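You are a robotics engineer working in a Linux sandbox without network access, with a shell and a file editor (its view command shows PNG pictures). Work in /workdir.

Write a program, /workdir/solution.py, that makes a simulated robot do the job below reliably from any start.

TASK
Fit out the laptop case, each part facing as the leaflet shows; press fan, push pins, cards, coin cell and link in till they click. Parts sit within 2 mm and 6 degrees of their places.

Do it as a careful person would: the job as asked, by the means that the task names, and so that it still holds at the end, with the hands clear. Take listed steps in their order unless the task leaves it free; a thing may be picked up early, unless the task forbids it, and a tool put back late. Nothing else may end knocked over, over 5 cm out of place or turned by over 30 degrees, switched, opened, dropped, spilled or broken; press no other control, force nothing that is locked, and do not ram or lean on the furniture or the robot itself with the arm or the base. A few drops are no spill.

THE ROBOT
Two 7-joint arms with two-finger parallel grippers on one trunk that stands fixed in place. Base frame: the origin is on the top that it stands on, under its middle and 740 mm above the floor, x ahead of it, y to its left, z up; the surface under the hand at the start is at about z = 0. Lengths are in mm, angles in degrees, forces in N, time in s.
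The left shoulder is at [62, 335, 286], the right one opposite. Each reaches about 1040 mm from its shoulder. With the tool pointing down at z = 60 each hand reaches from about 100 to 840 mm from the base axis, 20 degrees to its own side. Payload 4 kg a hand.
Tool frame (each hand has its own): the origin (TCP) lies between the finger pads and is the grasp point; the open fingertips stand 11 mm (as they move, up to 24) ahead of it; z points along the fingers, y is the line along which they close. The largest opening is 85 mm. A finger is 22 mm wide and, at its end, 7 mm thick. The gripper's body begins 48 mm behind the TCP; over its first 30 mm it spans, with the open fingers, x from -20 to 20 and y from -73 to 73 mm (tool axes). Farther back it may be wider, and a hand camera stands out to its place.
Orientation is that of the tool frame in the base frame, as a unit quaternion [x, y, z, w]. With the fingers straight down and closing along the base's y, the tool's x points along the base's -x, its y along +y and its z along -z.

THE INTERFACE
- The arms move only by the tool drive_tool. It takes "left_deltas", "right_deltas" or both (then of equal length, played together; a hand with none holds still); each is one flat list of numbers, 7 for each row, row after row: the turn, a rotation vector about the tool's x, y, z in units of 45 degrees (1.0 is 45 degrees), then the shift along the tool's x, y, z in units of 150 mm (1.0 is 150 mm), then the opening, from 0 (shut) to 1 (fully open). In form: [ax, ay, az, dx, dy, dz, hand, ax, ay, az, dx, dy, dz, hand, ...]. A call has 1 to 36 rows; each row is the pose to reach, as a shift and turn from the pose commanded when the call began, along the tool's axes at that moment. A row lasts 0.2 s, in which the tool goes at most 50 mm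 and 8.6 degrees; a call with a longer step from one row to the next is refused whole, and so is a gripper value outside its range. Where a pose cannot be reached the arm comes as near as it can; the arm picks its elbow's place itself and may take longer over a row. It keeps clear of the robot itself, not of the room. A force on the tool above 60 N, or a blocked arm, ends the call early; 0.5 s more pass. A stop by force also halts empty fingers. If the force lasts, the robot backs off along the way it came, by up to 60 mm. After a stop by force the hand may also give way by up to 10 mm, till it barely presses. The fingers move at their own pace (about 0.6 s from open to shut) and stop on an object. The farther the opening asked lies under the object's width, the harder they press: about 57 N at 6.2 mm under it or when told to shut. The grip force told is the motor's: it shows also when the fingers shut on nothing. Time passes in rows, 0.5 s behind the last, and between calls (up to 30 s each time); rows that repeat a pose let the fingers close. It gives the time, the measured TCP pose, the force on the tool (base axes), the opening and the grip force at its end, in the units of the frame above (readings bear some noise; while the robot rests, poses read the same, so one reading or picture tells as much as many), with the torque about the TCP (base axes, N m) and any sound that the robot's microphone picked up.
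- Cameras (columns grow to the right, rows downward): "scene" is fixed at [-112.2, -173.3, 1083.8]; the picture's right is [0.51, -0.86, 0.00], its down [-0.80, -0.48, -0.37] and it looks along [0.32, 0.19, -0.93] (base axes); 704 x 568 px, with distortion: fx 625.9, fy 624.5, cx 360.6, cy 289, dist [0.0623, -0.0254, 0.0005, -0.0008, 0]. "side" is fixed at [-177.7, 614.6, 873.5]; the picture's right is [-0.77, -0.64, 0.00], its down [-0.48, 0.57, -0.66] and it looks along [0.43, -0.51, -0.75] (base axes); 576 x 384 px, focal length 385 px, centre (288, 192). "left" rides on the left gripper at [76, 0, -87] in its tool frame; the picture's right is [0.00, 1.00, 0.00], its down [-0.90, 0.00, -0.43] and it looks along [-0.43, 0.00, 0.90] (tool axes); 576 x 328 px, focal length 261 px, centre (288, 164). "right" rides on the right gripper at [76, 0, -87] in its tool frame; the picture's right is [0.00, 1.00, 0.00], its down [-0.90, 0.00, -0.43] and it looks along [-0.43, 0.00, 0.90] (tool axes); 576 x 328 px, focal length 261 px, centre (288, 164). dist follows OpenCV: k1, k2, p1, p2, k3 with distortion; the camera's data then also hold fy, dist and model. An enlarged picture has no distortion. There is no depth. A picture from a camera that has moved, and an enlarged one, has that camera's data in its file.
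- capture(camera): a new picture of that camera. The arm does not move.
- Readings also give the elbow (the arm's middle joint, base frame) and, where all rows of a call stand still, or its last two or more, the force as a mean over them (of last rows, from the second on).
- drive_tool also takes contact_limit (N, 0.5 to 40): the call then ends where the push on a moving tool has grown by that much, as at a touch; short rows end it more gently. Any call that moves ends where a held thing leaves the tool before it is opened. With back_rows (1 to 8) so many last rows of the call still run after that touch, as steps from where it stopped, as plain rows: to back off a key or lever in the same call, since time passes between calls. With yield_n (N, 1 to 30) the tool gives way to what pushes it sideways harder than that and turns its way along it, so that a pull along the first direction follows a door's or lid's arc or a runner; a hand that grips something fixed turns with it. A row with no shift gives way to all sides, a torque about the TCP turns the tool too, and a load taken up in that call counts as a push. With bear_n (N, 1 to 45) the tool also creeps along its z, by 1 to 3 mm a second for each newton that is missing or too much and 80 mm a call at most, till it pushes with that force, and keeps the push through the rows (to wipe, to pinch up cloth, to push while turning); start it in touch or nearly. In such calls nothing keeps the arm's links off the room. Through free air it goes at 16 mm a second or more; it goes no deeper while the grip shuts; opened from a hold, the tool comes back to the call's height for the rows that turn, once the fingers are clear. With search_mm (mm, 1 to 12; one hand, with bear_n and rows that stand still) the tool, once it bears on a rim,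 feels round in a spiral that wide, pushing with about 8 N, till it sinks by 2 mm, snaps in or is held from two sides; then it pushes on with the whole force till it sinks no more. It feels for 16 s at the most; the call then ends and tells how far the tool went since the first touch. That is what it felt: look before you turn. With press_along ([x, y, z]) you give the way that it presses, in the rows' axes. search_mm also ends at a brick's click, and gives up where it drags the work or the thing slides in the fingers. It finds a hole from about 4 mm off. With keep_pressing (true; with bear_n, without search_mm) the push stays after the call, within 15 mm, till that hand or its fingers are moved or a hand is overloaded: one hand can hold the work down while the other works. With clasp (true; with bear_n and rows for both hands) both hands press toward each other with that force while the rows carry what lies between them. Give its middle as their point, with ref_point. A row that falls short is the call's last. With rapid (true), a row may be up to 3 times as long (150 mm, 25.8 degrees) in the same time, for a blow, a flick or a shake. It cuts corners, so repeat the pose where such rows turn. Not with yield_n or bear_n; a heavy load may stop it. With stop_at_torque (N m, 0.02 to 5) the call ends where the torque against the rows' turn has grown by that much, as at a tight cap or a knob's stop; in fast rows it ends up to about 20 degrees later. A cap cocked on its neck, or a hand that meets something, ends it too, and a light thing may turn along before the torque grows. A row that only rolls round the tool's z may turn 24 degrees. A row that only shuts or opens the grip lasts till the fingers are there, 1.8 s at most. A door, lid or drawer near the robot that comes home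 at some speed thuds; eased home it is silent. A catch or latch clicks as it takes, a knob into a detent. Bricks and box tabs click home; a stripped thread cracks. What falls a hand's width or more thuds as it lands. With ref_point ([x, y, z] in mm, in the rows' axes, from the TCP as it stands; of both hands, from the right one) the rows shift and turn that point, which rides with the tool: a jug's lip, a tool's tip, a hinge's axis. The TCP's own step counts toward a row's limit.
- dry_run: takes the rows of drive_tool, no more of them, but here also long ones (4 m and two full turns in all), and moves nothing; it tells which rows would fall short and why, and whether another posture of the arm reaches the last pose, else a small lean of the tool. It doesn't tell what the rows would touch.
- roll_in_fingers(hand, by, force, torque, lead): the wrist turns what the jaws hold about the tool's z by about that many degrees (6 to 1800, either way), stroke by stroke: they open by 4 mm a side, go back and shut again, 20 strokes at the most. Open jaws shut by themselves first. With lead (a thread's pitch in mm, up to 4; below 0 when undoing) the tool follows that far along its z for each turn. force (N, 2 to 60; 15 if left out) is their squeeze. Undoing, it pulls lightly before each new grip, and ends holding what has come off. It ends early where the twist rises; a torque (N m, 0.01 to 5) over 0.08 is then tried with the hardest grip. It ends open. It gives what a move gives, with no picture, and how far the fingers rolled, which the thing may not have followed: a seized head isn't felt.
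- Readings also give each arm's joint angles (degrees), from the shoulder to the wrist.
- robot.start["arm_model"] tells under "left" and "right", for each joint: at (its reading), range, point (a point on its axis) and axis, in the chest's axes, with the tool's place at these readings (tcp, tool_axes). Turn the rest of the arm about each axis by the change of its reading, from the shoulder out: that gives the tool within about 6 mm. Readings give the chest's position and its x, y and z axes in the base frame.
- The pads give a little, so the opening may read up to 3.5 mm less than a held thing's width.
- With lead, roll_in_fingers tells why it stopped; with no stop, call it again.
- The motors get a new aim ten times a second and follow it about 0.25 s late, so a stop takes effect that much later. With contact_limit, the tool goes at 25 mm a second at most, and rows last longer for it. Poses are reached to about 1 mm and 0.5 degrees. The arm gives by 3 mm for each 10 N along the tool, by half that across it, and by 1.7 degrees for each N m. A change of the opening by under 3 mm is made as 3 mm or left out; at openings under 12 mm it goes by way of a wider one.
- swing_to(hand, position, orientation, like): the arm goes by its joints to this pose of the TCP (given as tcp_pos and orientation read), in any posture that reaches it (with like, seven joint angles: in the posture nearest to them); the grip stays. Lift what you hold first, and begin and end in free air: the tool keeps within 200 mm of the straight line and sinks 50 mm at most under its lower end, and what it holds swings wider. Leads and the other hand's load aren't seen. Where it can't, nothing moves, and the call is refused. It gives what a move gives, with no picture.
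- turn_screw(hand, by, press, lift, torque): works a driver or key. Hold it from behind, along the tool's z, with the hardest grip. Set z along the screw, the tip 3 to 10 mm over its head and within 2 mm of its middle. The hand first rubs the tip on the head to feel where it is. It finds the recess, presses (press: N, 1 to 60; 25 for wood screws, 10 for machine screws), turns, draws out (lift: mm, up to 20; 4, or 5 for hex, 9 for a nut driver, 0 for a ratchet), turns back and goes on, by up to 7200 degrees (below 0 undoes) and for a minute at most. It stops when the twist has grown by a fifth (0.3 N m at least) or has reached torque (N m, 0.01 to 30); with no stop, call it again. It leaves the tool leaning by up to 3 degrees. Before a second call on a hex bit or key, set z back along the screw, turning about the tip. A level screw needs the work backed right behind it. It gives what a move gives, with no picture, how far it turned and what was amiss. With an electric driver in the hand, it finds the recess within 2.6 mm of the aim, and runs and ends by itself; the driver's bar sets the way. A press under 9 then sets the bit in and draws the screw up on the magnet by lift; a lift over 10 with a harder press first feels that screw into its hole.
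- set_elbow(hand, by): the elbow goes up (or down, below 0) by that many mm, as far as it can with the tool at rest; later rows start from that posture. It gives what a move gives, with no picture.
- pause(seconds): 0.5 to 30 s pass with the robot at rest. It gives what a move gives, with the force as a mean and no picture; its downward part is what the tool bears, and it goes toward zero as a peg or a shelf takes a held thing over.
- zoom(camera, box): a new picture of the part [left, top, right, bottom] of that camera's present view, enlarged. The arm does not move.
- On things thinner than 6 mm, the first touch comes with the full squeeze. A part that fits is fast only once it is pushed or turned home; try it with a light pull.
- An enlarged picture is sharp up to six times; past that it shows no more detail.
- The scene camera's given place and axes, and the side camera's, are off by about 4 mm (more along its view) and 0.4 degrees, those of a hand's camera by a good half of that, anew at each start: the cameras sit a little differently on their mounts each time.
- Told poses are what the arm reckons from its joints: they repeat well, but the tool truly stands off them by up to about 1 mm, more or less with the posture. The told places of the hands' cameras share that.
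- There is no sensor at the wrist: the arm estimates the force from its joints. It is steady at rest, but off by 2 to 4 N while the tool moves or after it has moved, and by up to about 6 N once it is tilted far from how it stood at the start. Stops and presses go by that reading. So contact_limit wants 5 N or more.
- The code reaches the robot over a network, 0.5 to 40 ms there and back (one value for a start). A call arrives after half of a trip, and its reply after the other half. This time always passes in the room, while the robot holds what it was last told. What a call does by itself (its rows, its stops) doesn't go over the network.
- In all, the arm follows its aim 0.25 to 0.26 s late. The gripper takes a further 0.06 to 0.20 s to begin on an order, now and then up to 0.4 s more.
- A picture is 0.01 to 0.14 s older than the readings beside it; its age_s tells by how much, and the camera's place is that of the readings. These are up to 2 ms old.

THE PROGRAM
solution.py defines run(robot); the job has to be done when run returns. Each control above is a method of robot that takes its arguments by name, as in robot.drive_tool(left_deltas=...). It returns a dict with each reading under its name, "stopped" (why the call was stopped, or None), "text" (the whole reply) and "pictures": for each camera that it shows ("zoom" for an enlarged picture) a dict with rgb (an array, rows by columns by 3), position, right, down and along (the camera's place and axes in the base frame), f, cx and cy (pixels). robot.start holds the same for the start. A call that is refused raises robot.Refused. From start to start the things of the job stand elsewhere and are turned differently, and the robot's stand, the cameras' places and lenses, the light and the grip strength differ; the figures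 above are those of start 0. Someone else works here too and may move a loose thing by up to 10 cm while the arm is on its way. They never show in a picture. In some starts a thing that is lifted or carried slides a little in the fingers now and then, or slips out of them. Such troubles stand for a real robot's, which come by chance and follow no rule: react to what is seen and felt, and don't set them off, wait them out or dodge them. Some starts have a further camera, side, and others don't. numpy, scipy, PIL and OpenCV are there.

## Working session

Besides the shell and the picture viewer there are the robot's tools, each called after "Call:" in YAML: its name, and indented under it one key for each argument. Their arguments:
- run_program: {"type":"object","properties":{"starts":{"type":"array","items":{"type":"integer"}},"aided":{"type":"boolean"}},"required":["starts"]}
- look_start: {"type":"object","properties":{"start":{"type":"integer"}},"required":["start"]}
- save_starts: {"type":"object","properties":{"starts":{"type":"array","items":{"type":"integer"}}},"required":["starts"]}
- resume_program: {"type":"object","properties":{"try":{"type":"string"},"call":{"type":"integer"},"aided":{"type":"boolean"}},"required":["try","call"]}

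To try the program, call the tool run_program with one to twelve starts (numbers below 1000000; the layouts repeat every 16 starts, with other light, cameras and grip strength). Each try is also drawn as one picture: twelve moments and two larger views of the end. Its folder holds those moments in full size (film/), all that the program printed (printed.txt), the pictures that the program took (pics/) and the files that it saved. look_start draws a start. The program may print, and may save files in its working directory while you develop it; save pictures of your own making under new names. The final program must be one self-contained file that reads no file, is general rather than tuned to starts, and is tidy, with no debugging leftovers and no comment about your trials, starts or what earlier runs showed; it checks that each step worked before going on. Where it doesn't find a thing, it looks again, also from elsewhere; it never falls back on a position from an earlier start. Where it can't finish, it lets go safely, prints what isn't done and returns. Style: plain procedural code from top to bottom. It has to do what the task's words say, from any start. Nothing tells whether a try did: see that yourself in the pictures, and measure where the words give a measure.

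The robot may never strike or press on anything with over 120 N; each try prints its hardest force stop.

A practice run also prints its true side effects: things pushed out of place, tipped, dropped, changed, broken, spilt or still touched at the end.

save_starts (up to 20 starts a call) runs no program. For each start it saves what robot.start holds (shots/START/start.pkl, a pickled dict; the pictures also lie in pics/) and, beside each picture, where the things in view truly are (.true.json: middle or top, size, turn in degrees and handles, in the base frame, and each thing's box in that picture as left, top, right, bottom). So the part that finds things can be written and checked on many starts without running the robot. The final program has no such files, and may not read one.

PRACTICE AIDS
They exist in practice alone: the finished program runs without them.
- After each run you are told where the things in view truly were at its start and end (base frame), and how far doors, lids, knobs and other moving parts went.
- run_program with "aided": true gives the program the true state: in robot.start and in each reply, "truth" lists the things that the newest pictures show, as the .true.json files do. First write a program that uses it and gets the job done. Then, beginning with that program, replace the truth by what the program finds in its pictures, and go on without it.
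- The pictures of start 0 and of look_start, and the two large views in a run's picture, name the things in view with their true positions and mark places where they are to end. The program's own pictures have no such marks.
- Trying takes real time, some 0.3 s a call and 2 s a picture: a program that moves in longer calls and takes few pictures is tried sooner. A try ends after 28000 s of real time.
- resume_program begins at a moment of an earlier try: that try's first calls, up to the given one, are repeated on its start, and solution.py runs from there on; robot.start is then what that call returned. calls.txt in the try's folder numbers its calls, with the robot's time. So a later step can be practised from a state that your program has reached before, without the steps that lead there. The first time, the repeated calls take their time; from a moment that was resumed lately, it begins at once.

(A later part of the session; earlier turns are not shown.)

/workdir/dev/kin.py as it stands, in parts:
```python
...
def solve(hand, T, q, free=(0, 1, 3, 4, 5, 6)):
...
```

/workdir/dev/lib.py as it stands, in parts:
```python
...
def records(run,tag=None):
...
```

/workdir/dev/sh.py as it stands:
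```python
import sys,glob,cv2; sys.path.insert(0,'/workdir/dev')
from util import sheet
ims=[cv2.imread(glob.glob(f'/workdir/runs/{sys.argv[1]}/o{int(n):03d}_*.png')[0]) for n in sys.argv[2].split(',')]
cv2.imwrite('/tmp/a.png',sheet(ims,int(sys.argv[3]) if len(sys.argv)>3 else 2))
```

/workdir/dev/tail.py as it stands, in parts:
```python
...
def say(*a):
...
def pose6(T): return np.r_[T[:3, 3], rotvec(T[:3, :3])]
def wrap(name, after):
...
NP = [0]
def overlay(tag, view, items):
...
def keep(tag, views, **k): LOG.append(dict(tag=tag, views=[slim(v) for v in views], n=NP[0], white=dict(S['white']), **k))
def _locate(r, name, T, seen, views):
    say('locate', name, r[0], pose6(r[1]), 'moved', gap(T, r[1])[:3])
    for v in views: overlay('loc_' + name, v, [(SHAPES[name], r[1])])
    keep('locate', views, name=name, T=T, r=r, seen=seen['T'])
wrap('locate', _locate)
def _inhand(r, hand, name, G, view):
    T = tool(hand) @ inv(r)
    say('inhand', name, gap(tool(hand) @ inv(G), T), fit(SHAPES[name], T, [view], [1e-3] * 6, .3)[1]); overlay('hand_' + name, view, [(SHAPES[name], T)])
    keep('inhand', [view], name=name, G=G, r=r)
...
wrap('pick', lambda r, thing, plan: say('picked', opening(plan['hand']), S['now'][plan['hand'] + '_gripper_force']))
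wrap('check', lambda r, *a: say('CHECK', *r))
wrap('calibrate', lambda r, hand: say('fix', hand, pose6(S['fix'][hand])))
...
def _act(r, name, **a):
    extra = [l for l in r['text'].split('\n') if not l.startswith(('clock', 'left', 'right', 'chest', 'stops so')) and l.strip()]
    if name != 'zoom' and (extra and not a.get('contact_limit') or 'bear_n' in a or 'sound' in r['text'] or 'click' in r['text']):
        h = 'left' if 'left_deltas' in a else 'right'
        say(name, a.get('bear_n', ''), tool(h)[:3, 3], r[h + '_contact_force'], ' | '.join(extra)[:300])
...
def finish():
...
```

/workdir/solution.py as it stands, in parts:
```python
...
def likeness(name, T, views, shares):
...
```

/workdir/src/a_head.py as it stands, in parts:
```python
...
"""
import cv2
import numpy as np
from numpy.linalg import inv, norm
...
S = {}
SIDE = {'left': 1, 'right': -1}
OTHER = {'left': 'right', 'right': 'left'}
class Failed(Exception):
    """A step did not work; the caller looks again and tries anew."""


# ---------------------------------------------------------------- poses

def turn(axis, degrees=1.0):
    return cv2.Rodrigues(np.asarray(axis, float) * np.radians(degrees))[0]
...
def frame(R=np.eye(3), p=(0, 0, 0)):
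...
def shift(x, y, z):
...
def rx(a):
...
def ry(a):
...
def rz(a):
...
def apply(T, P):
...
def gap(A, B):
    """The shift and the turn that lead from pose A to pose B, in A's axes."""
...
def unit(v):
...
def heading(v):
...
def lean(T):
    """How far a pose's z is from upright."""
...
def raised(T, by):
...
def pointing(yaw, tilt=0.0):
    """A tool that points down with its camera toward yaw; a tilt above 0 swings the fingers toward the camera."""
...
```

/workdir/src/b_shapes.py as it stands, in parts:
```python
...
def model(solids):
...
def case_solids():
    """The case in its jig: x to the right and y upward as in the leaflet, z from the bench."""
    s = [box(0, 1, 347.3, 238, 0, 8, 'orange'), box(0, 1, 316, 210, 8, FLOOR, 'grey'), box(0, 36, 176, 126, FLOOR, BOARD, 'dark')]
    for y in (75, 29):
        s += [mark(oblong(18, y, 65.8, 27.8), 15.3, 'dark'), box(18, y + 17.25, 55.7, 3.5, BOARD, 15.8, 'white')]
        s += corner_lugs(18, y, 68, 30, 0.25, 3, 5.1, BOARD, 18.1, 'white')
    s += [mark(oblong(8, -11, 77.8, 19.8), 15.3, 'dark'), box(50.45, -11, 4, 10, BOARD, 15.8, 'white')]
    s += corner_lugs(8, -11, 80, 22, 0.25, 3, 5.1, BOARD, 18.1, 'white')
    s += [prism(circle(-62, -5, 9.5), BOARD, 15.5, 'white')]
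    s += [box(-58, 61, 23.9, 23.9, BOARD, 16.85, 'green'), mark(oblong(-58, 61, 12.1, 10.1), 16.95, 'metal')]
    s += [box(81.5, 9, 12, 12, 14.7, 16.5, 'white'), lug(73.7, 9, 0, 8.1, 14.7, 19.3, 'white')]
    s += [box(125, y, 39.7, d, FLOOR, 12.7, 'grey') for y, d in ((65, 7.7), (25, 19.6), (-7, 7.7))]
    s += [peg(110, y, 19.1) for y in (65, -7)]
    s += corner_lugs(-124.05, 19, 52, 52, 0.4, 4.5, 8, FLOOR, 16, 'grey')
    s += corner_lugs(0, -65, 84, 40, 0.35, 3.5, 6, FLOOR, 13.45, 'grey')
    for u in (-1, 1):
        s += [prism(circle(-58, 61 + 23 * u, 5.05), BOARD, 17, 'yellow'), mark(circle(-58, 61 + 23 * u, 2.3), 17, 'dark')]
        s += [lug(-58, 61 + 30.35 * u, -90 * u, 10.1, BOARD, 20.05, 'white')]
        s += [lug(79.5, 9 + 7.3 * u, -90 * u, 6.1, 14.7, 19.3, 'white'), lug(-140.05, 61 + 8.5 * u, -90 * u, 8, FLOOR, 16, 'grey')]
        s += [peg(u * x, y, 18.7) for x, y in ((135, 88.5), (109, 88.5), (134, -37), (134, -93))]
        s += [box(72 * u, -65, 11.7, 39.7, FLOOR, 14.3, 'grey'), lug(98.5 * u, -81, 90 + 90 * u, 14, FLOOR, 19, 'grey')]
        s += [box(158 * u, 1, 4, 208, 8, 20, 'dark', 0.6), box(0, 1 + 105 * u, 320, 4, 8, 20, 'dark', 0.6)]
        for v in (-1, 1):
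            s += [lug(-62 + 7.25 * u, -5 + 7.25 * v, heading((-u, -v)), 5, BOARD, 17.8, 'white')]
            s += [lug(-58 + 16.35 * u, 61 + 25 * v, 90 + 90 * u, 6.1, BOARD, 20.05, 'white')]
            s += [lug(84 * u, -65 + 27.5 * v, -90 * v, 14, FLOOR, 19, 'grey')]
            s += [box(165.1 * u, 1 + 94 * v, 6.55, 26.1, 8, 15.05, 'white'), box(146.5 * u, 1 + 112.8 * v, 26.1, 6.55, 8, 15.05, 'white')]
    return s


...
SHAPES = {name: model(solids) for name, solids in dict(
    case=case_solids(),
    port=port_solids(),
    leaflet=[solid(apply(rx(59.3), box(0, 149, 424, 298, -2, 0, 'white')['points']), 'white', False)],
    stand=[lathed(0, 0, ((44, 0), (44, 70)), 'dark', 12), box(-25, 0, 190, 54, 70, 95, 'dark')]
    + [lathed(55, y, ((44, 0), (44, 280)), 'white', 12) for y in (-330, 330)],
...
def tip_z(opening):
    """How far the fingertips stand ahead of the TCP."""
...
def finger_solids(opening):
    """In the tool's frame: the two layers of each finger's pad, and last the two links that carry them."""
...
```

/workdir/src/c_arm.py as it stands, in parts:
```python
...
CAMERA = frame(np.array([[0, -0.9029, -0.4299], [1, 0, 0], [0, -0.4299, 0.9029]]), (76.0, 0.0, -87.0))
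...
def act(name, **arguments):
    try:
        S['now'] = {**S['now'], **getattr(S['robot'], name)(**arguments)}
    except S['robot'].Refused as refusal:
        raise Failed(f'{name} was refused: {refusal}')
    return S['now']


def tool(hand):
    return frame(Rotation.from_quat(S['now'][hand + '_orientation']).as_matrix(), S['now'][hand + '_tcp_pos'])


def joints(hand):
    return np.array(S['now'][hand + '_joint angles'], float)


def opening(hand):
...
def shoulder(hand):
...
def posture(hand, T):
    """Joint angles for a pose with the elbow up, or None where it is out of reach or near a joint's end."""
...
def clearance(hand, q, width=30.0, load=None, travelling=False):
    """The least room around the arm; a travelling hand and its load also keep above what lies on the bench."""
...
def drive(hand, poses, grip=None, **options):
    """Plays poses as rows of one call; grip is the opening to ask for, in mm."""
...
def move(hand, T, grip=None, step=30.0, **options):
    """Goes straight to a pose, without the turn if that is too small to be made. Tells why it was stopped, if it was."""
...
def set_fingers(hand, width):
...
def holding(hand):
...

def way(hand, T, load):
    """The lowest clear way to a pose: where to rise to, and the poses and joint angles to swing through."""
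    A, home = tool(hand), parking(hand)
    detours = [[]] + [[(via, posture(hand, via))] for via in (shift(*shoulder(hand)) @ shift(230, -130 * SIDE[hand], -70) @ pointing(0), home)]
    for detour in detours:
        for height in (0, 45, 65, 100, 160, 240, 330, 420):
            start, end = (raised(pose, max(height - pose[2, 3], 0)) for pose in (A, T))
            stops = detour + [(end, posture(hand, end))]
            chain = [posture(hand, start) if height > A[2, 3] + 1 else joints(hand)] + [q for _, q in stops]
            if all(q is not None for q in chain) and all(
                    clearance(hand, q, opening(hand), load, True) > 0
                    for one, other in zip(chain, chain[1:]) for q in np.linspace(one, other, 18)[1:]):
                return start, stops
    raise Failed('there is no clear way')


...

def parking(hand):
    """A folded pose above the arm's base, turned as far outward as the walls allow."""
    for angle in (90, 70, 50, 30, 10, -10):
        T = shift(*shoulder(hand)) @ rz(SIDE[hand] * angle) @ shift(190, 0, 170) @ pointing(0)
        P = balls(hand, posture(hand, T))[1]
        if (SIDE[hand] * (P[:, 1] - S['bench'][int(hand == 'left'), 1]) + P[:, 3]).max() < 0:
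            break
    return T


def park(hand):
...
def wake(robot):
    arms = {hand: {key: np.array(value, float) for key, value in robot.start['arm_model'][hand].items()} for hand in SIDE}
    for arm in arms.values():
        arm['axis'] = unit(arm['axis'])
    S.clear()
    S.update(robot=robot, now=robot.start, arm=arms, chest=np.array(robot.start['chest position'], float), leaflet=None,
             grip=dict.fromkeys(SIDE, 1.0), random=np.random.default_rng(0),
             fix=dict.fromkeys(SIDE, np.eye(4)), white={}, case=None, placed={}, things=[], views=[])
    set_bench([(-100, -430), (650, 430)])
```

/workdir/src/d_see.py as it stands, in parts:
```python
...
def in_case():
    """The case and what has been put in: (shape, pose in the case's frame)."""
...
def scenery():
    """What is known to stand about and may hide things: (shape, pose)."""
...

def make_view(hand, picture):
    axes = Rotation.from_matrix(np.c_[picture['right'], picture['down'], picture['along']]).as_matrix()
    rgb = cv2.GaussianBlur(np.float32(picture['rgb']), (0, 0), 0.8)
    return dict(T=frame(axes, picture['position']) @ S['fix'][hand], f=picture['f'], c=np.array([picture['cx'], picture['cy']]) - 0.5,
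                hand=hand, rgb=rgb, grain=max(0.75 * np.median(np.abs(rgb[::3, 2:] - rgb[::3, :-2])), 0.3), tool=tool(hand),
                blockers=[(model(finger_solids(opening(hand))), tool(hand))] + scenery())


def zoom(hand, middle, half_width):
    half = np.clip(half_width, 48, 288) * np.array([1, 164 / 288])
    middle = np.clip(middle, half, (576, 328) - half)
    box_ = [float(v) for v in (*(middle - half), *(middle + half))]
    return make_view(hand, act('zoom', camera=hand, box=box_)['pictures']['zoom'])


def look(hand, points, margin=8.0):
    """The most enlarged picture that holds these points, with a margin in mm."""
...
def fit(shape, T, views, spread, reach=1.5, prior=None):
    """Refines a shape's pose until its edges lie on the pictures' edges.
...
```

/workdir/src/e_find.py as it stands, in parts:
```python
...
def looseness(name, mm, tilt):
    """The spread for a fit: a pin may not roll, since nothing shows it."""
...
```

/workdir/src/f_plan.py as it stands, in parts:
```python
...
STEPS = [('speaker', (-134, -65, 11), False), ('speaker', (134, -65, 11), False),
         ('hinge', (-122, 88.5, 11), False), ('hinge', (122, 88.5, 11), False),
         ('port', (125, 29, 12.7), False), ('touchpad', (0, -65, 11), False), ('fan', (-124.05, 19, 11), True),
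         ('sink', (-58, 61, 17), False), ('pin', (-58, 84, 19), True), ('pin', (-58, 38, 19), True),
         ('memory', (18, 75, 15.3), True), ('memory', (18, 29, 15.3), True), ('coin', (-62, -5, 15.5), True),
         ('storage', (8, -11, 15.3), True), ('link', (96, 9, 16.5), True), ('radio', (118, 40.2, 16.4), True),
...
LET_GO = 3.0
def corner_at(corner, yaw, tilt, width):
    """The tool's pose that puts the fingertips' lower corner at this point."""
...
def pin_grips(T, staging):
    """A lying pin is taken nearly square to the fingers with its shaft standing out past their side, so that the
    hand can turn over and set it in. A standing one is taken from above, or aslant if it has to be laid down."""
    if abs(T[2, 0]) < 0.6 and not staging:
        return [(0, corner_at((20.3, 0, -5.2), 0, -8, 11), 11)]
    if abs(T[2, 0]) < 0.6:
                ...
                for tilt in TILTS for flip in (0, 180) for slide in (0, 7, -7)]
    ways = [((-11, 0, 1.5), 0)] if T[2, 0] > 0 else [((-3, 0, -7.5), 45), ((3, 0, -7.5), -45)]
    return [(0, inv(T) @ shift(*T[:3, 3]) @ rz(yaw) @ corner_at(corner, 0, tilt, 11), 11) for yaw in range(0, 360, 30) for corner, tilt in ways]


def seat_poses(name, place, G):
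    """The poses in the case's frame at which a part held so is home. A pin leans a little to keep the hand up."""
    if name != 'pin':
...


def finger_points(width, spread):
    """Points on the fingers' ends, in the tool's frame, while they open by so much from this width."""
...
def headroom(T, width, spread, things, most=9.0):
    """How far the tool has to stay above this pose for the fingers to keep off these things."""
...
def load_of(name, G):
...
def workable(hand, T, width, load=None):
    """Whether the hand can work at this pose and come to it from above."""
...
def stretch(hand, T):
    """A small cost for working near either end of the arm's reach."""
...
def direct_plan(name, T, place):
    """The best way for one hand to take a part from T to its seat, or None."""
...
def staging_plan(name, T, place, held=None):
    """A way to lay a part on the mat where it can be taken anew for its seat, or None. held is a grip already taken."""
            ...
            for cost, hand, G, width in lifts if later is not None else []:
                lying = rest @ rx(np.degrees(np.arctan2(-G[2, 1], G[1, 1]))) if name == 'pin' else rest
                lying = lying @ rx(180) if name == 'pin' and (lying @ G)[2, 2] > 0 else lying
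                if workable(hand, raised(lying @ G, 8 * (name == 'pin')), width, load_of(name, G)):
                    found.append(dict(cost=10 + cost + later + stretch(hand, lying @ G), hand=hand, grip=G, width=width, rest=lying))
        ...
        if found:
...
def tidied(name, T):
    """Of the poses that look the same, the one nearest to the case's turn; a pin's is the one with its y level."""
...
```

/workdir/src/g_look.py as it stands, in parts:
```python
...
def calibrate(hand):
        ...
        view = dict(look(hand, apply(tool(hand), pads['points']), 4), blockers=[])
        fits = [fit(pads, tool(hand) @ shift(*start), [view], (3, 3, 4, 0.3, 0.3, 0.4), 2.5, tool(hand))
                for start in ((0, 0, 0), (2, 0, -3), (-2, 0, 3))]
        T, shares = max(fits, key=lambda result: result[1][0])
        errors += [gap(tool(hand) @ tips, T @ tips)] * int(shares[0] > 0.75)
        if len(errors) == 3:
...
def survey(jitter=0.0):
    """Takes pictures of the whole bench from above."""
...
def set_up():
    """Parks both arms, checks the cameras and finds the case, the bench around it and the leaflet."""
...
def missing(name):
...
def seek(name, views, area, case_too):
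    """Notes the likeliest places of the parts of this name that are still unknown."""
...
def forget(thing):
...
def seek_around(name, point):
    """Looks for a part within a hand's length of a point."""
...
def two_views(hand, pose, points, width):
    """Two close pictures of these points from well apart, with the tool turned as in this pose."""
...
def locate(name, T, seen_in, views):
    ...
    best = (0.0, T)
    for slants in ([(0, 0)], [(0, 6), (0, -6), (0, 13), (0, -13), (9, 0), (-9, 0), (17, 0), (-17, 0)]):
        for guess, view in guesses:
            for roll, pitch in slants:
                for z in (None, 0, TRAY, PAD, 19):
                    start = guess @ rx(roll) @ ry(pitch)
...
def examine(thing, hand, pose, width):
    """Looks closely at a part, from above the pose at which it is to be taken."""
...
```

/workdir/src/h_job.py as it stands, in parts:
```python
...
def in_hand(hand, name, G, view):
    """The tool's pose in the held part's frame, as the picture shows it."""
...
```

View /tmp/a.png

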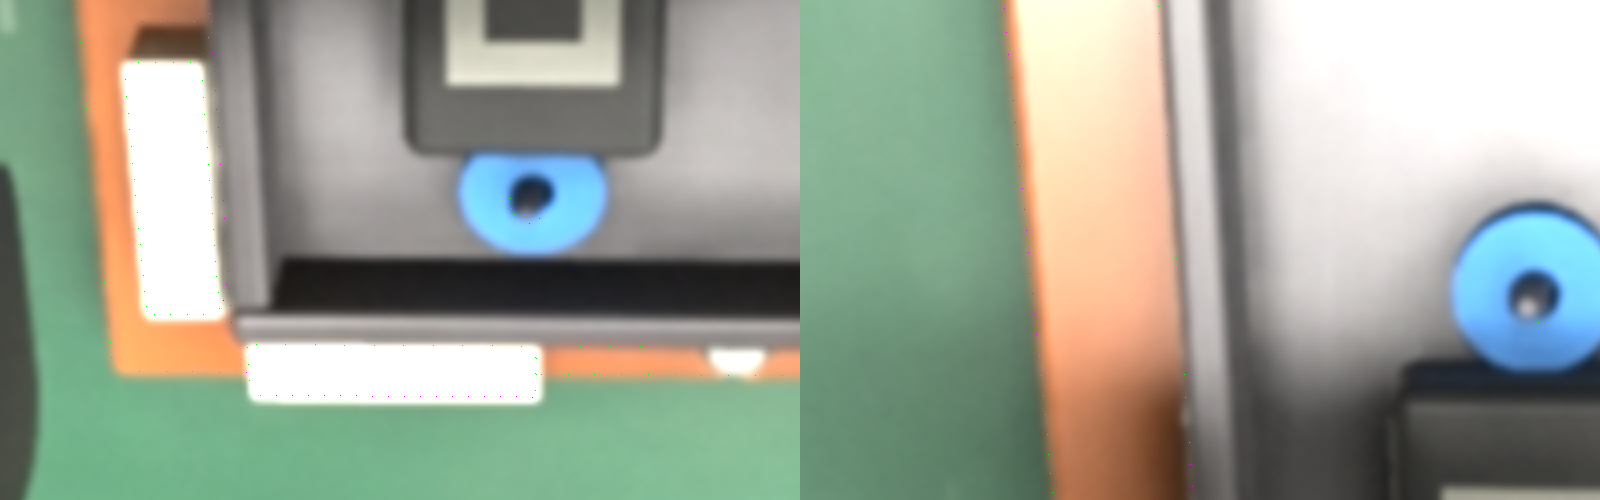

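```bash
cd /workdir; sed -i "s/box(0, 1, 347.3, 238, 0, 8/box(0, 0.7, 347, 238.6, 0, 8/; s/box(0, 1 + 105 \* u, 320/box(0, 0.85 + 105.35 * u, 320.2/; s/1 + 112.8 \* v/0.8 + 113.2 * v/; s/box(165.1 \* u, 1 + 94/box(165 * u, 0.8 + 94.2/" src/b_shapes.py
cat > dev/v7.py <<'E'
exec(open('/workdir/dev/lib.py').read())
for run in sys.argv[1:]:
  for r in records(run,['locate','inhand']):
    n=r['name']; sh=SHAPES[n]; V=r['views']
    if r['tag']=='locate':
        T,s=fit(sh,r['r'][1],V,looseness(n,(3,3,3),6),.6)
        m=[fit(sh,T,[v],looseness(n,(9,9,9),.3),.6)[0][2,3]-T[2,3] for v in V]
        c=sh['points'].mean(0); A=np.zeros((3,3)); b=np.zeros(3)
        for v in V:
            p=apply(fit(sh,T,[v],looseness(n,(9,9,9),.3),.6)[0],c); d=unit(p-v['T'][:3,3]); M=np.eye(3)-np.outer(d,d); A+=M; b+=M@p
        print(n,V[0]['hand'],'z',T[2,3].round(2),'lean',lean(T).round(1),s,'mono',np.array(m),'tri',(np.linalg.solve(A,b)-apply(T,c)+T[:3,3])[2].round(2))
    else:
        S['now']={V[0]['hand']+'_tcp_pos':V[0]['tool'][:3,3],V[0]['hand']+'_orientation':Rotation.from_matrix(V[0]['tool'][:3,:3]).as_quat()}
        G=in_hand(V[0]['hand'],n,r['G'],V[0]); print('      hand',gap(inv(r['G']),inv(G)))
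E
python3 dev/v7.py 013_start13;  python3 dev/sh.py 013_start13 73,74,91,92,85,87
```

```text
speaker right z 12.99 lean 0.5 [0.92 0.64] mono [-0.84 -0.09] tri 13.19
      hand [-0.41 -0.04 -0.03 -0.17 -0.42  0.03]
hinge right z 13.73 lean 0.0 [0.98 0.8 ] mono [-0.53 -0.66] tri 13.8
      hand [ 0.48  0.33 -0.21  2.8   0.37 -0.62]
      hand [-0.08 -0.46  0.02 -0.12 -0.04 -0.17]
hinge right z 13.82 lean 2.9 [0.98 0.8 ] mono [-1.46  1.03] tri 13.92
      hand [-0.09 -2.83 -4.11  0.74 -0.53 -0.4 ]
port right z 12.7 lean 0.4 [0.81 0.81] mono [-0.27  0.1 ] tri 12.8
      hand [-0.34 -0.51  0.05  0.2   0.12  0.31]
touchpad right z 12.75 lean 0.7 [0.96 0.94] mono [0.25 0.47] tri 12.45
      hand [0.09 0.92 0.04 0.   0.51 0.27]
fan right z 13.8 lean 0.8 [0.85 0.5 ] mono [-0.91 -0.7 ] tri 14.16
      hand [ 0.68 -0.   -0.17  0.14 -0.59  0.01]
sink right z 16.49 lean 1.7 [0.81 0.76] mono [-1.12  0.03] tri 16.88
      hand [ 0.11  0.1   0.26 -0.41 -0.96  0.03]
pin right z 6.54 lean 0.2 [0.92 0.94] mono [ 0.24 -1.07] tri 6.54
      hand [-1.36  1.05 -3.03  0.01 -2.24  0.38]
      hand [ 0.34  0.5  -0.31  0.   -0.5   0.18]
pin right z 5.65 lean 0.2 [0.91 0.93] mono [ 0.15 -0.64] tri 5.74
pin left z 6.9 lean 0.8 [0.84 0.86] mono [-0.99 -2.04] tri 6.85
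      hand [-1.64 -0.5  -3.07  0.   -1.05 -0.23]
      hand [-0.47 -0.32 -0.22  0.01 -1.75 -0.08]
      hand [-1.91 -0.31 -2.38 -0.01  0.11 -0.12]
      hand [-0.29 -0.13  0.24 -0.01 -2.79  0.  ]
memory right z 12.37 lean 0.4 [0.96 0.95] mono [0.51 0.08] tri 12.1
      hand [ 1.73  0.07  0.34  0.01 -1.15 -0.19]
      hand [-0.21 -0.13  0.09  0.    0.17 -0.09]
memory right z 12.64 lean 0.8 [0.95 0.92] mono [ 0.42 -0.24] tri 12.5
memory right z 12.99 lean 1.0 [0.96 0.96] mono [-0.02  0.02] tri 12.99
coin right z 13.09 lean 2.1 [0.94 0.94] mono [-3.77  0.19] tri 13.38
storage left z 12.38 lean 0.3 [0.96 1.  ] mono [-0.18 -0.01] tri 12.49
      hand [ 0.32 -0.06  0.05  0.05  1.31 -0.25]
      hand [-0.2  -0.01 -0.05  0.02  0.23 -0.03]
link right z 14.39 lean 2.8 [0.98 0.85] mono [-0.92 -0.77] tri 14.83
      hand [-1.05  0.77 -2.71 -0.14  1.81 -0.52]
      hand [ 0.2   0.57  0.19 -0.4   0.43  1.04]
radio right z 13.36 lean 1.0 [0.79 0.91] mono [-0.77 -0.82] tri 13.4
battery left z 11.02 lean 0.9 [0.94 0.99] mono [-0.23 -0.23] tri 11.4
      hand [ 0.61  0.15  0.46 -0.17 -0.35 -0.02]
      hand [ 0.2   0.16  0.11 -0.05  0.06 -0.01]
```

View /tmp/a.png

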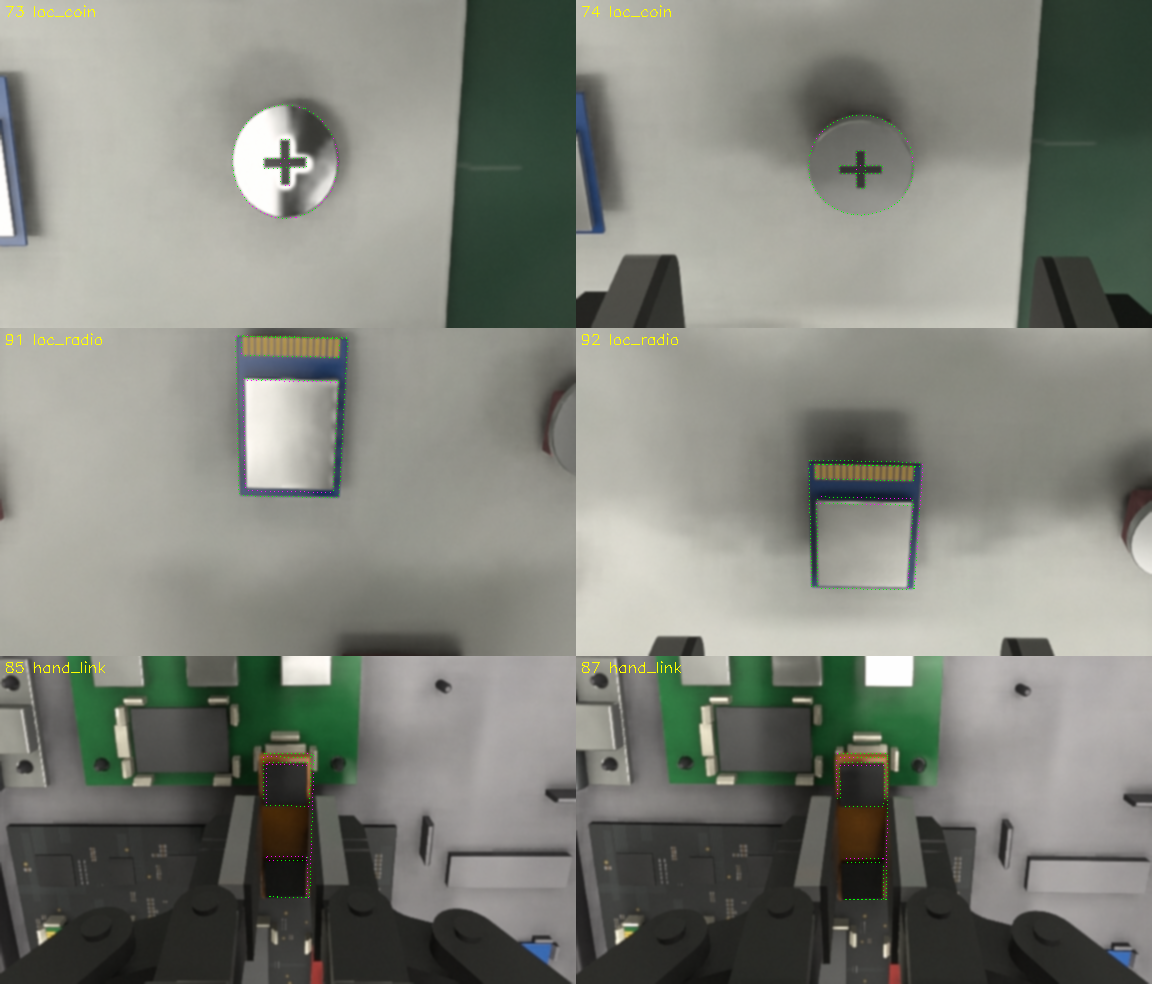

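```bash
cd /workdir; cat > dev/v8.py <<'E'
exec(open('/workdir/dev/lib.py').read())
for r in records(sys.argv[1],['inhand']):
    v=r['views'][0]; o=v['opening']
    pads=model(finger_solids(o)[:4]); pads['edges'] = pads['edges'][pads['edges'][:, [2, 5]].max(1) > tip_z(o) - 30]
    w=dict(v,blockers=[(SHAPES[r['name']],v['tool']@inv(r['r']))])
    T,s=fit(pads,v['tool'],[w],(2,2,.3,.05,.05,.3),1.5)
    print(r['name'],v['hand'],round(heading(v['tool'][:,0])),o,gap(v['tool'],v['T']@inv(CAMERA)),'fingers',gap(v['tool'],T)[:3],s)
E
python3 dev/v8.py 013_start13
```

```text
speaker right 0 22.0 [ 2.51  1.01 -2.03 -0.01 -0.18 -0.34] fingers [-1.46 -0.54  0.  ] [0.86]
hinge right 180 40.0 [ 1.34  0.5  -2.29 -0.11 -0.36 -0.31] fingers [-1.74 -1.03  0.02] [0.77]
hinge right -179 40.0 [ 1.66  0.64 -2.1  -0.12 -0.24 -0.24] fingers [-1.42 -0.89  0.04] [0.74]
hinge right 0 40.0 [ 2.59  1.12 -2.11  0.02 -0.25 -0.29] fingers [-0.46 -0.41  0.02] [0.9]
port right 0 43.9 [ 2.37  1.2  -2.14 -0.08 -0.22 -0.3 ] fingers [-0.84 -0.33 -0.  ] [0.85]
touchpad right -90 40.0 [ 2.37  0.38 -2.09 -0.04 -0.31 -0.38] fingers [-0.97 -1.13  0.03] [0.87]
fan right 90 52.0 [ 1.66  1.4  -2.11 -0.13 -0.21 -0.27] fingers [-1.25 -0.13  0.01] [0.83]
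sink right 90 10.0 [ 1.66  1.47 -1.75 -0.14 -0.22 -0.25] fingers [-2.77 -0.06 -0.  ] [0.7]
pin right -90 10.8 [ 2.13 -0.07 -1.41 -0.1  -0.26 -0.32] fingers [ 1.   -1.11  0.02] [0.56]
pin right -91 10.8 [ 2.54  0.33 -1.43 -0.05 -0.33 -0.31] fingers [-2.   -1.1   0.01] [0.79]
pin left 0 10.8 [-1.13  1.22 -0.76  0.21 -0.03 -0.16] fingers [ 0.09  0.12 -0.  ] [0.62]
pin left 0 10.8 [-1.24  1.11 -0.89  0.19 -0.02 -0.13] fingers [-0.94  0.11 -0.02] [0.53]
pin left 0 10.8 [-0.95  1.39 -0.72  0.17 -0.   -0.12] fingers [0.28 0.3  0.01] [0.63]
pin left 0 10.8 [-1.27  1.49 -1.13  0.17  0.01 -0.12] fingers [-0.28  0.43 -0.  ] [0.59]
memory right 90 30.0 [ 1.7   1.52 -2.15 -0.1  -0.23 -0.23] fingers [-1.71 -0.01  0.  ] [0.88]
memory right 90 30.0 [ 1.76  1.37 -2.02 -0.13 -0.18 -0.26] fingers [-1.67 -0.15  0.  ] [0.88]
storage left -90 22.0 [-0.86  0.51 -0.88  0.13 -0.17 -0.16] fingers [-2.59  0.04  0.03] [0.79]
storage left -90 22.0 [-0.93  0.49 -1.14  0.06 -0.07 -0.16] fingers [-2.62  0.04  0.03] [0.8]
link right -90 14.0 [ 2.47  0.04 -2.14 -0.04 -0.4  -0.25] fingers [ 0.87 -1.02 -0.03] [0.49]
link right -89 14.0 [ 2.7  -0.06 -2.22 -0.05 -0.32 -0.33] fingers [-1.29 -1.44  0.04] [0.49]
battery left -90 54.0 [-0.82  0.69 -0.97  0.15 -0.06 -0.17] fingers [-0.84  0.22  0.02] [0.74]
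battery left -90 54.0 [-0.6   0.51 -1.07  0.17 -0.1  -0.15] fingers [-0.62  0.04  0.02] [0.76]
```

```bash
cd /workdir; python3 - <<'E'
s=open('src/c_arm.py').read()
s=s.replace('''        raise Failed(f'{name} was refused: {refusal}')
    return S['now']
''','''        raise Refusal(f'{name} was refused: {refusal}')
    S['clicked'] |= any(line.startswith('heard') and ('snap' in line or 'click' in line) for line in S['now']['text'].split('\\n'))
    return S['now']
''')
s=s.replace('''def tool(hand):
    return frame(Rotation.from_quat(S['now'][hand + '_orientation']).as_matrix(), S['now'][hand + '_tcp_pos'])
''','''def tool(hand):
    """The tool's pose, brought in line with the place that the hand's camera told last."""
    return frame(Rotation.from_quat(S['now'][hand + '_orientation']).as_matrix(), S['now'][hand + '_tcp_pos'] + S['bias'][hand])


def force(hand):
    return np.array(S['now'][hand + '_contact_force'], float)
''')
s=s.replace("white={}, case=None,","bias=dict.fromkeys(SIDE, np.zeros(3)), clicked=False, load=None, white={}, case=None,")
a=s.index("def way("); b=s.index("def parking")
s=s[:a]+'''def ways(hand, T, load):
    """The clear ways to a pose, the lowest first: where to rise to, and the poses and joint angles to swing through."""
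    A, front = tool(hand), shift(*shoulder(hand)) @ shift(230, -130 * SIDE[hand], -70) @ pointing(0)
    for detour in [[]] + [[(via, posture(hand, via))] for via in (front, parking(hand))]:
        for height in (0, 45, 65, 100, 160, 240, 330, 420):
            start, end = (raised(pose, max(height - pose[2, 3], 0)) for pose in (A, T))
            stops = detour + [(end, posture(hand, end))]
            chain = [posture(hand, start) if height > A[2, 3] + 1 else joints(hand)] + [q for _, q in stops]
            if all(q is not None for q in chain) and all(
                    clearance(hand, q, opening(hand), load, True) > 0
                    for one, other in zip(chain, chain[1:]) for q in np.linspace(one, other, 18)[1:]):
                yield start, stops


def travel(hand, T, load=None):
    """Goes to a pose: up, across and down, with the other arm parked."""
    if not S['idle'][OTHER[hand]]:
        park(OTHER[hand])
    S['idle'][hand] = False
    for refused in range(0, 12, 2):
        start, stops = next(islice(ways(hand, T, load), refused, None), (None, None))
        if start is None:
            raise Failed('there is no clear way')
        if start[2, 3] > tool(hand)[2, 3] + 1 and move(hand, start):
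            raise Failed('stopped on the way up')
        try:
            for pose, q in stops:
                swing(hand, pose, q)
            break
        except Refusal:
            continue
    else:
        raise Failed('every way was refused')
    if norm(gap(tool(hand), T)) > 2.5 and move(hand, T) or norm(gap(tool(hand), T)) > 6:
        raise Failed('stopped on the way down')


'''+s[b:]
open('src/c_arm.py','w').write(s)
s=open('src/a_head.py').read()
s=s.replace('import cv2\n','from itertools import islice\n\nimport cv2\n').replace('''tries anew."""
''','''tries anew."""


class Refusal(Failed):
    """The robot would not take an order."""
''')
open('src/a_head.py','w').write(s)
s=open('src/d_see.py').read()
a=s.index("def make_view"); b=s.index("def zoom")
s=s[:a]+'''def make_view(hand, picture):
    camera = frame(Rotation.from_matrix(np.c_[picture['right'], picture['down'], picture['along']]).as_matrix(), picture['position'])
    at, rgb = camera @ inv(CAMERA), cv2.GaussianBlur(np.float32(picture['rgb']), (0, 0), 0.8)
    S['bias'][hand] = at[:3, 3] - S['now'][hand + '_tcp_pos']
    return dict(T=camera @ S['fix'][hand], f=picture['f'], c=np.array([picture['cx'], picture['cy']]) - 0.5, hand=hand, tool=at,
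                rgb=rgb, grain=max(0.75 * np.median(np.abs(rgb[::3, 2:] - rgb[::3, :-2])), 0.3),
                blockers=[(model(finger_solids(opening(hand))), at)] + scenery())


'''+s[b:]
open('src/d_see.py','w').write(s)
s=open('src/g_look.py').read()
s=s.replace("fits = [fit(pads, tool(hand) @ shift(*start), [view], (3, 3, 4, 0.3, 0.3, 0.4), 2.5, tool(hand))","fits = [fit(pads, view['tool'] @ shift(*start), [view], (3, 3, 4, 0.3, 0.3, 0.4), 2.5, view['tool'])")
s=s.replace("gap(tool(hand) @ tips, T @ tips)","gap(view['tool'] @ tips, T @ tips)")
s=s.replace("""    for slants in ([(0, 0)], [(0, 6), (0, -6), (0, 13), (0, -13), (9, 0), (-9, 0), (17, 0), (-17, 0)]):
        for guess, view in guesses:
            for roll, pitch in slants:
""","""    slanted = [(0, 6), (0, -6), (0, 13), (0, -13), (9, 0), (-9, 0), (17, 0), (-17, 0)]
    for slants in ([(0, 0)], slanted):
        for guess, view in guesses:
            for roll, pitch in slants:
""")
open('src/g_look.py','w').write(s)
s=open('src/f_plan.py').read()
a=s.index("    ways = [((-11, 0, 1.5), 0)]"); b=s.index("def seat_poses")
s=s[:a]+'''    if T[2, 0] > 0:
        return [(0, ry(90) @ rz(yaw) @ corner_at((-11, 0, 2), 0, 0, 11), 11) for yaw in range(0, 360, 30)]
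    return [(0, inv(T) @ shift(*T[:3, 3]) @ rz(yaw) @ corner_at((-tilt / 15, 0, -7.5), 0, tilt, 11), 11)
            for yaw in range(0, 360, 30) for tilt in (45, -45)]


'''+s[b:]
s=s.replace("""                lying = rest @ rx(np.degrees(np.arctan2(-G[2, 1], G[1, 1]))) if name == 'pin' else rest
                lying = lying @ rx(180) if name == 'pin' and (lying @ G)[2, 2] > 0 else lying
""","""                lying = rest @ rx(np.degrees(np.arctan2(-G[1, 2], -G[2, 2]))) if name == 'pin' else rest
""")
open('src/f_plan.py','w').write(s)
E
cat > src/h_job.py <<'E'


# ---------------------------------------------------------------- handling the parts

HOVER = 12.0
PROUD = 1.3


def choose(name, place):
    """Finds a part of this name and looks at it until there is a plan that has been seen from close by."""
    for _ in range(10):
        things = sorted((thing for thing in S['things'] if thing['name'] == name), key=lambda thing: -thing['score'])
        things = things[:1] if things and things[0]['score'] >= 1 else things[:missing(name)]
        if not things:
            survey(40)
            seek(name, S['views'], S['bench'], True)
            continue
        plans = [(plan, thing) for thing in things for plan in [direct_plan(name, thing['T'], place)] if plan]
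        plan, thing = min(plans, key=lambda pair: pair[0]['cost']) if plans else (staging_plan(name, things[0]['T'], place), things[0])
        if plan is None:
            forget(thing)
            continue
        pose = thing['T'] @ plan['grip']
        if thing['seen_from'] and thing['seen_from'][0] == plan['hand']:
            d = gap(thing['seen_from'][1], pose)
            if norm(d[:3]) < 25 and norm(d[3:]) < 25:
                return thing, plan
        examine(thing, plan['hand'], pose, plan['width'])
    raise Failed(f'no {name} was found within reach')


def lower(hand, T):
    """Goes down to a pose unless something is touched first. Tells by how much it fell short."""
    before = force(hand)[2]
    for _ in range(3):
        if not move(hand, T, step=2.5, contact_limit=7) or force(hand)[2] - before > 3 or tool(hand)[2, 3] < T[2, 3] + 0.5:
            break
    return tool(hand)[2, 3] - T[2, 3]


def pick(thing, plan):
    """Takes a part up and notes how it is held."""
    hand, width, pose = plan['hand'], plan['width'], thing['T'] @ plan['grip']
    thing['seen_from'] = None
    if move(hand, raised(pose, 16), width + 8):
        raise Failed('stopped above the part')
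    move(hand, raised(pose, 10))
    if lower(hand, pose) > 1.5:
        raise Failed('the fingers met something')
    G = inv(thing['T']) @ tool(hand)
    G[:3, 3] -= G[:3, 1] * ((G[:3, 3] - plan['grip'][:3, 3]) @ G[:3, 1])
    G[:3, :3] = plan['grip'][:3, :3]
    set_fingers(hand, width - 2.5)
    if not holding(hand) or abs(opening(hand) - width) > 1.5:
        message = f'the grip did not take: {opening(hand)} {S["now"][hand + "_gripper_force"]}'
        set_fingers(hand, width + 8)
        raise Failed(message)
    forget(thing)
    S['load'] = dict(name=thing['name'], hand=hand, grip=G, width=width, origin=thing['T'])
    if move(hand, raised(tool(hand), 20), step=8) or not holding(hand):
        raise Failed('the part was not lifted')


def in_hand(name, G, view):
    """The tool's pose in the held part's frame, as the picture shows it."""
    across = np.abs(G[:3, 1]) > 0.7
    spread = (*np.where(across, 0.3, (1.0, 1.0, 0.5)), *np.where(across, 2.5, 0.7))
    view, best = dict(view, blockers=view['blockers'][:1]), (0.0, None)
    for n, (x, a) in enumerate((x, a) for a in (0, 9, -9) for x in (0, 3, -3, 6, -6, 10, -10)):
        start = view['tool'] @ shift(x, 0, 20) @ ry(a) @ shift(0, 0, -20) @ inv(G)
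        T, shares = fit(SHAPES[name], start, [view], spread, 1.5)
        best = max(best, (shares[0] - 0.1 * (n > 0), T), key=lambda result: result[0])
        if best[0] > 0.72:
            break
    if best[0] < 0.35:
        raise Failed('the part does not show in the hand')
    return inv(best[1]) @ view['tool']


def case_in(views):
    """Where the case stands as these pictures have it."""
    fits = [fit(SHAPES['case'], S['case'] @ shift(*start), views, (2, 2, 0.8, 0.1, 0.1, 0.3), 1.8, S['case'])
            for start in ((0, 0, 0), (1.5, 0, 0), (-1.5, 0, 0), (0, 1.5, 0), (0, -1.5, 0))]
    return max(fits, key=lambda result: result[1].sum())[0]


def let_go(spread):
    hand, width = S['load']['hand'], S['load']['width']
    S['load'] = None
    set_fingers(hand, width + spread)
    move(hand, raised(tool(hand), 16), step=5)


def line_up(seat):
    """Brings the held part over its seat by the picture. Gives the tool's pose at the seat."""
    name, hand = S['load']['name'], S['load']['hand']
    shape = SHAPES[name]
    for _ in range(4):
        if not holding(hand):
            raise Failed('the part slipped out')
        view = look(hand, np.r_[apply(tool(hand) @ inv(S['load']['grip']), shape['points']), apply(S['case'] @ seat, shape['points'])], 28)
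        G = S['load']['grip'] = in_hand(name, S['load']['grip'], view)
        view['blockers'].append((shape, view['tool'] @ inv(G)))
        goal = case_in([view]) @ seat @ G
        d = gap(tool(hand), raised(goal, HOVER))
        if norm(d[:3]) < 3 and norm(d[3:]) < 1.5:
            break
        move(hand, raised(goal, HOVER))
    move(hand, raised(goal, HOVER - 3))
    return frame((tool(hand) @ inv(G))[:3, :3], (goal @ inv(G))[:3, 3]) @ G


def set_in(k, seat):
    """Carries the held part to its seat, lines it up and lets it in."""
    load, pressed = S['load'], STEPS[k][2]
    hand = load['hand']
    travel(hand, raised(S['case'] @ seat @ load['grip'], HOVER), load_of(load['name'], load['grip']))
    for attempt in range(3):
        goal = line_up(seat)
        rise = max(headroom(seat @ load['grip'], load['width'], LET_GO, in_case()), PROUD * pressed)
        if rise > 6:
            raise Failed('the part has slid too far in the fingers')
        if lower(hand, raised(goal, rise + 0.2)) < 1.8 + 0.5 * attempt:
            return let_go(LET_GO)
        move(hand, raised(goal, HOVER))
    raise Failed('the part did not go into its seat')


def lay_down(rest):
    name, hand, G, width = (S['load'][key] for key in ('name', 'hand', 'grip', 'width'))
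    T = rest @ G
    T = raised(T, max(0.3 - apply(T, finger_points(width, LET_GO))[:, 2].min(), 0.3))
    travel(hand, raised(T, 20), load_of(name, G))
    lower(hand, T)
    let_go(8)
    S['things'].append(dict(name=name, T=rest, score=1, view=dict(T=tool(hand) @ CAMERA), seen_from=None))


def home(k):
    name, place, _ = STEPS[k]
    return shift(*place) @ ry(-90 * (name == 'pin'))


def press_pose(k):
    """A hand, and a pose in the case's frame with its shut fingertips on the part's top."""
    name, place, _ = STEPS[k]
    top, found = apply(home(k), SHAPES[name]['points'])[:, 2].max(), []
    for hand in SIDE:
        for yaw in range(0, 360, 90):
            local = shift(*place[:2], top) @ pointing(yaw) @ shift(0, 0, -tip_z(0))
            T = S['case'] @ local
            if workable(hand, T, 0) and headroom(local, 0, 0, in_case()) < 0.5:
                found.append((stretch(hand, T) + S['idle'][hand] + norm(gap(tool(hand), T)[3:]) / 300, hand, local))
    if not found:
        raise Failed('no hand reaches the part to press it')
    return min(found, key=lambda way: way[0])[1:]


def check(k, hand, pose):
    """Looks at a seat. Gives the case's pose and how far the part is off: sideways, upward and in its lean."""
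    name, seat = STEPS[k][0], S['case'] @ home(k)
    shape = SHAPES[name]
    views = two_views(hand, pose, apply(seat, shape['points']), 30)
    for view in views:
        view['blockers'].append((shape, seat))
    case, spread = case_in(views), looseness(name, (2, 2, 2), 5)
    fits = [fit(shape, raised(case @ home(k), z), views, spread, 1.5) for z in (0.6, 3)]
    T, shares = max(fits, key=lambda result: result[1].sum())
    if likeness(name, T, views, shares) < 0.45:
        return case, T, (np.inf, np.inf, np.inf)
    off = inv(case) @ T @ inv(home(k))
    moves = apply(off, apply(home(k), shape['points'])) - apply(home(k), shape['points'])
    sideways = norm(moves.mean(0)[:2]) if name in ('pin', 'coin') else norm(moves[:, :2], axis=1).max()
    return case, T, (sideways, moves[:, 2].mean(), lean(off))


def press(hand, T, most):
    """Pushes on a part with shut fingers, harder step by step and easing off what pushes sideways, until it clicks."""
    move(hand, raised(T, 12), 0)
    set_fingers(hand, 0)
    unloaded = force(hand)
    lower(hand, T)
    touched, pushed = tool(hand)[:3, 3], np.zeros(3)
    for _ in range(12):
        load, slide = force(hand) - unloaded, tool(hand)[:3, 3] - touched
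        if S['clicked'] or norm(load) > most - 2 or norm(slide[:2]) > 2 or slide[2] < -5:
            break
        step = np.r_[0.1 * load[:2], -0.3 * np.clip(most - norm(load), 4, 8)]
        pushed += step
        if drive(hand, [shift(*step * part) @ tool(hand) for part in (0.5, 1, 1, 1)])['stopped']:
            pushed = np.zeros(3)
            break
    drive(hand, [shift(*-pushed * part) @ tool(hand) for part in (0.3, 0.6, 1)])
    move(hand, raised(T, 14), step=5)


def settle(k):
    """Makes sure that a part is home, pressing it if it is to click. A part that is not counts as loose again."""
    name, _, pressed = STEPS[k]
    hand, local = press_pose(k)
    for attempt in range(4):
        case, T, (sideways, high, slant) = check(k, hand, S['case'] @ local)
        if sideways < 1.5 and high < 2 and slant < 4 and (S['clicked'] or not pressed or attempt > 1):
            return
        if sideways > 1.8 or high > 4 or slant > 10 or attempt == 3:
            break
        press(hand, case @ local, 54 if pressed else 8)
    S['things'].append(dict(name=name, T=tidied(name, T), score=1, view=dict(T=tool(hand) @ CAMERA), seen_from=None))
    raise Failed('the part is not home')


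def recover():
    """After a step went wrong: puts back what is held, or looks for what was lost, and lifts the hands."""
    load = S['load']
    if load and holding(load['hand']):
        lay_down(load['origin'])
    elif load:
        S['load'], lost = None, tool(load['hand']) @ inv(load['grip'])
        move(load['hand'], raised(tool(load['hand']), 20))
        seek_around(load['name'], lost[:3, 3])
    for hand in SIDE:
        if tool(hand)[2, 3] < 60:
            move(hand, raised(tool(hand), 25), step=8)


def fit_part(k):
    """Does one of the leaflet's steps, by way of the mat if no one grip serves from where the part lies."""
    name, place, _ = STEPS[k]
    for _ in range(3):
        thing, plan = choose(name, place)
        pick(thing, plan)
        if 'seat' in plan:
            S['clicked'] = False
            set_in(k, plan['seat'])
            settle(k)
            S['placed'][k] = home(k)
            return
        lay_down(plan['rest'])
    raise Failed('no grip serves')
E
python3 - <<'E'
s=open('/workdir/dev/tail.py').read()
s=s.replace("def _inhand(r, hand, name, G, view):\n    T = tool(hand) @ inv(r)\n    say('inhand', name, gap(tool(hand) @ inv(G), T), fit(SHAPES[name], T, [view], [1e-3] * 6, .3)[1]); overlay('hand_' + name, view, [(SHAPES[name], T)])",
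"def _inhand(r, name, G, view):\n    T = view['tool'] @ inv(r); view=dict(view,blockers=view['blockers'][:1])\n    overlay('hand_' + name, view, [(SHAPES[name], T)]); say('inhand', NP[0], name, gap(view['tool'] @ inv(G), T), fit(SHAPES[name], T, [view], [1e-3] * 6, .3)[1])")
s=s.replace("wrap('check', lambda r, *a: say('CHECK', *r))","""LAST=[None]
wrap('two_views', lambda r,*a: LAST.__setitem__(0,r))
def _check(r,k,*a):
    for v in LAST[0]: overlay('chk', v, [(SHAPES[STEPS[k][0]], r[1])])
    say('CHECK', NP[0], np.array(r[2]), gap(r[0]@home(k),r[1]), fit(SHAPES[STEPS[k][0]], r[1], LAST[0], [1e-3] * 6, .3)[1]); keep('check',LAST[0],k=k,r=r)
wrap('check',_check)
wrap('survey', lambda r,*a: keep('survey',S['views'],case=S['case'],leaflet=S['leaflet'],bench=S['bench']))
wrap('overview', lambda r,*a: S['things'] and (overlay('over',r,[]),keep('over',[r],case=S['case'],leaflet=S['leaflet'],bench=S['bench'],placed=dict(S['placed']))))
PR=[None]
def _drive(r,hand,poses,grip=None,**o):
    if PR[0] is not None and force(hand)[2]>5: PR[0].append(f"{force(hand).round().astype(int)}@{(tool(hand)[:3,3]-PR[1][:3,3]).round(1)}"+('SNAP' if 'snap' in r['text'] else ''))
wrap('drive',_drive)
_press=press
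def press(hand,T,most):
    PR[:]=[[],T]; _press(hand,T,most); say('press',hand,S['clicked'],*PR[0]); PR[0]=None
_swing=swing
def swing(hand,T,q):
    try: _swing(hand,T,q)
    except Refusal: say('refused',hand,joints(hand),'->',q.round(),tool(hand)[:3,3].round(),T[:3,3].round(),'other',joints(OTHER[hand])); raise
""")
s=s.replace("    say('locate', name, r[0], pose6(r[1]), 'moved', gap(T, r[1])[:3])\n    for v in views: overlay('loc_' + name, v, [(SHAPES[name], r[1])])","    for v in views: overlay('loc_' + name, v, [(SHAPES[name], r[1])])\n    say('locate', NP[0], name, r[0], r[1][:3,3].round(1), 'yaw', round(heading(r[1][:,0])), 'lean', round(lean(r[1]),1), 'moved', round(norm((T-r[1])[:2,3])))")
s=s.replace("if name != 'zoom' and (extra and not a.get('contact_limit') or 'bear_n' in a or 'sound' in r['text'] or 'click' in r['text']):","if name != 'zoom' and (extra and not a.get('contact_limit') or 'heard' in r['text']):")
open('/workdir/dev/tail.py','w').write(s)
E
cat > dev/r1.py <<'E'
def run(robot):
    wake(robot)
    try:
        set_up(); say('case', pose6(S['case']), 'leaflet', gap(S['case'], S['leaflet']))
        for k in ONLY:
            say('======', k, STEPS[k][0])
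            for attempt in range(TRIES):
                try:
                    if attempt: recover()
                    fit_part(k); break
                except Failed as e: say('step failed:', e)
            else: recover()
    except Exception: traceback.print_exc(file=__import__('sys').stdout)
    finish()
    print('\n'*1500)
E
cat > dev/mk.sh <<'E'
cd /workdir; (cat src/*.py dev/tail.py dev/r1.py; echo "ONLY=$1; TRIES=${2:-3}") > solution.py; python3 -c "import solution"
E
bash dev/mk.sh "[0,1,4,7,8,9,12,15]" 2
```

```text
(no output)
```

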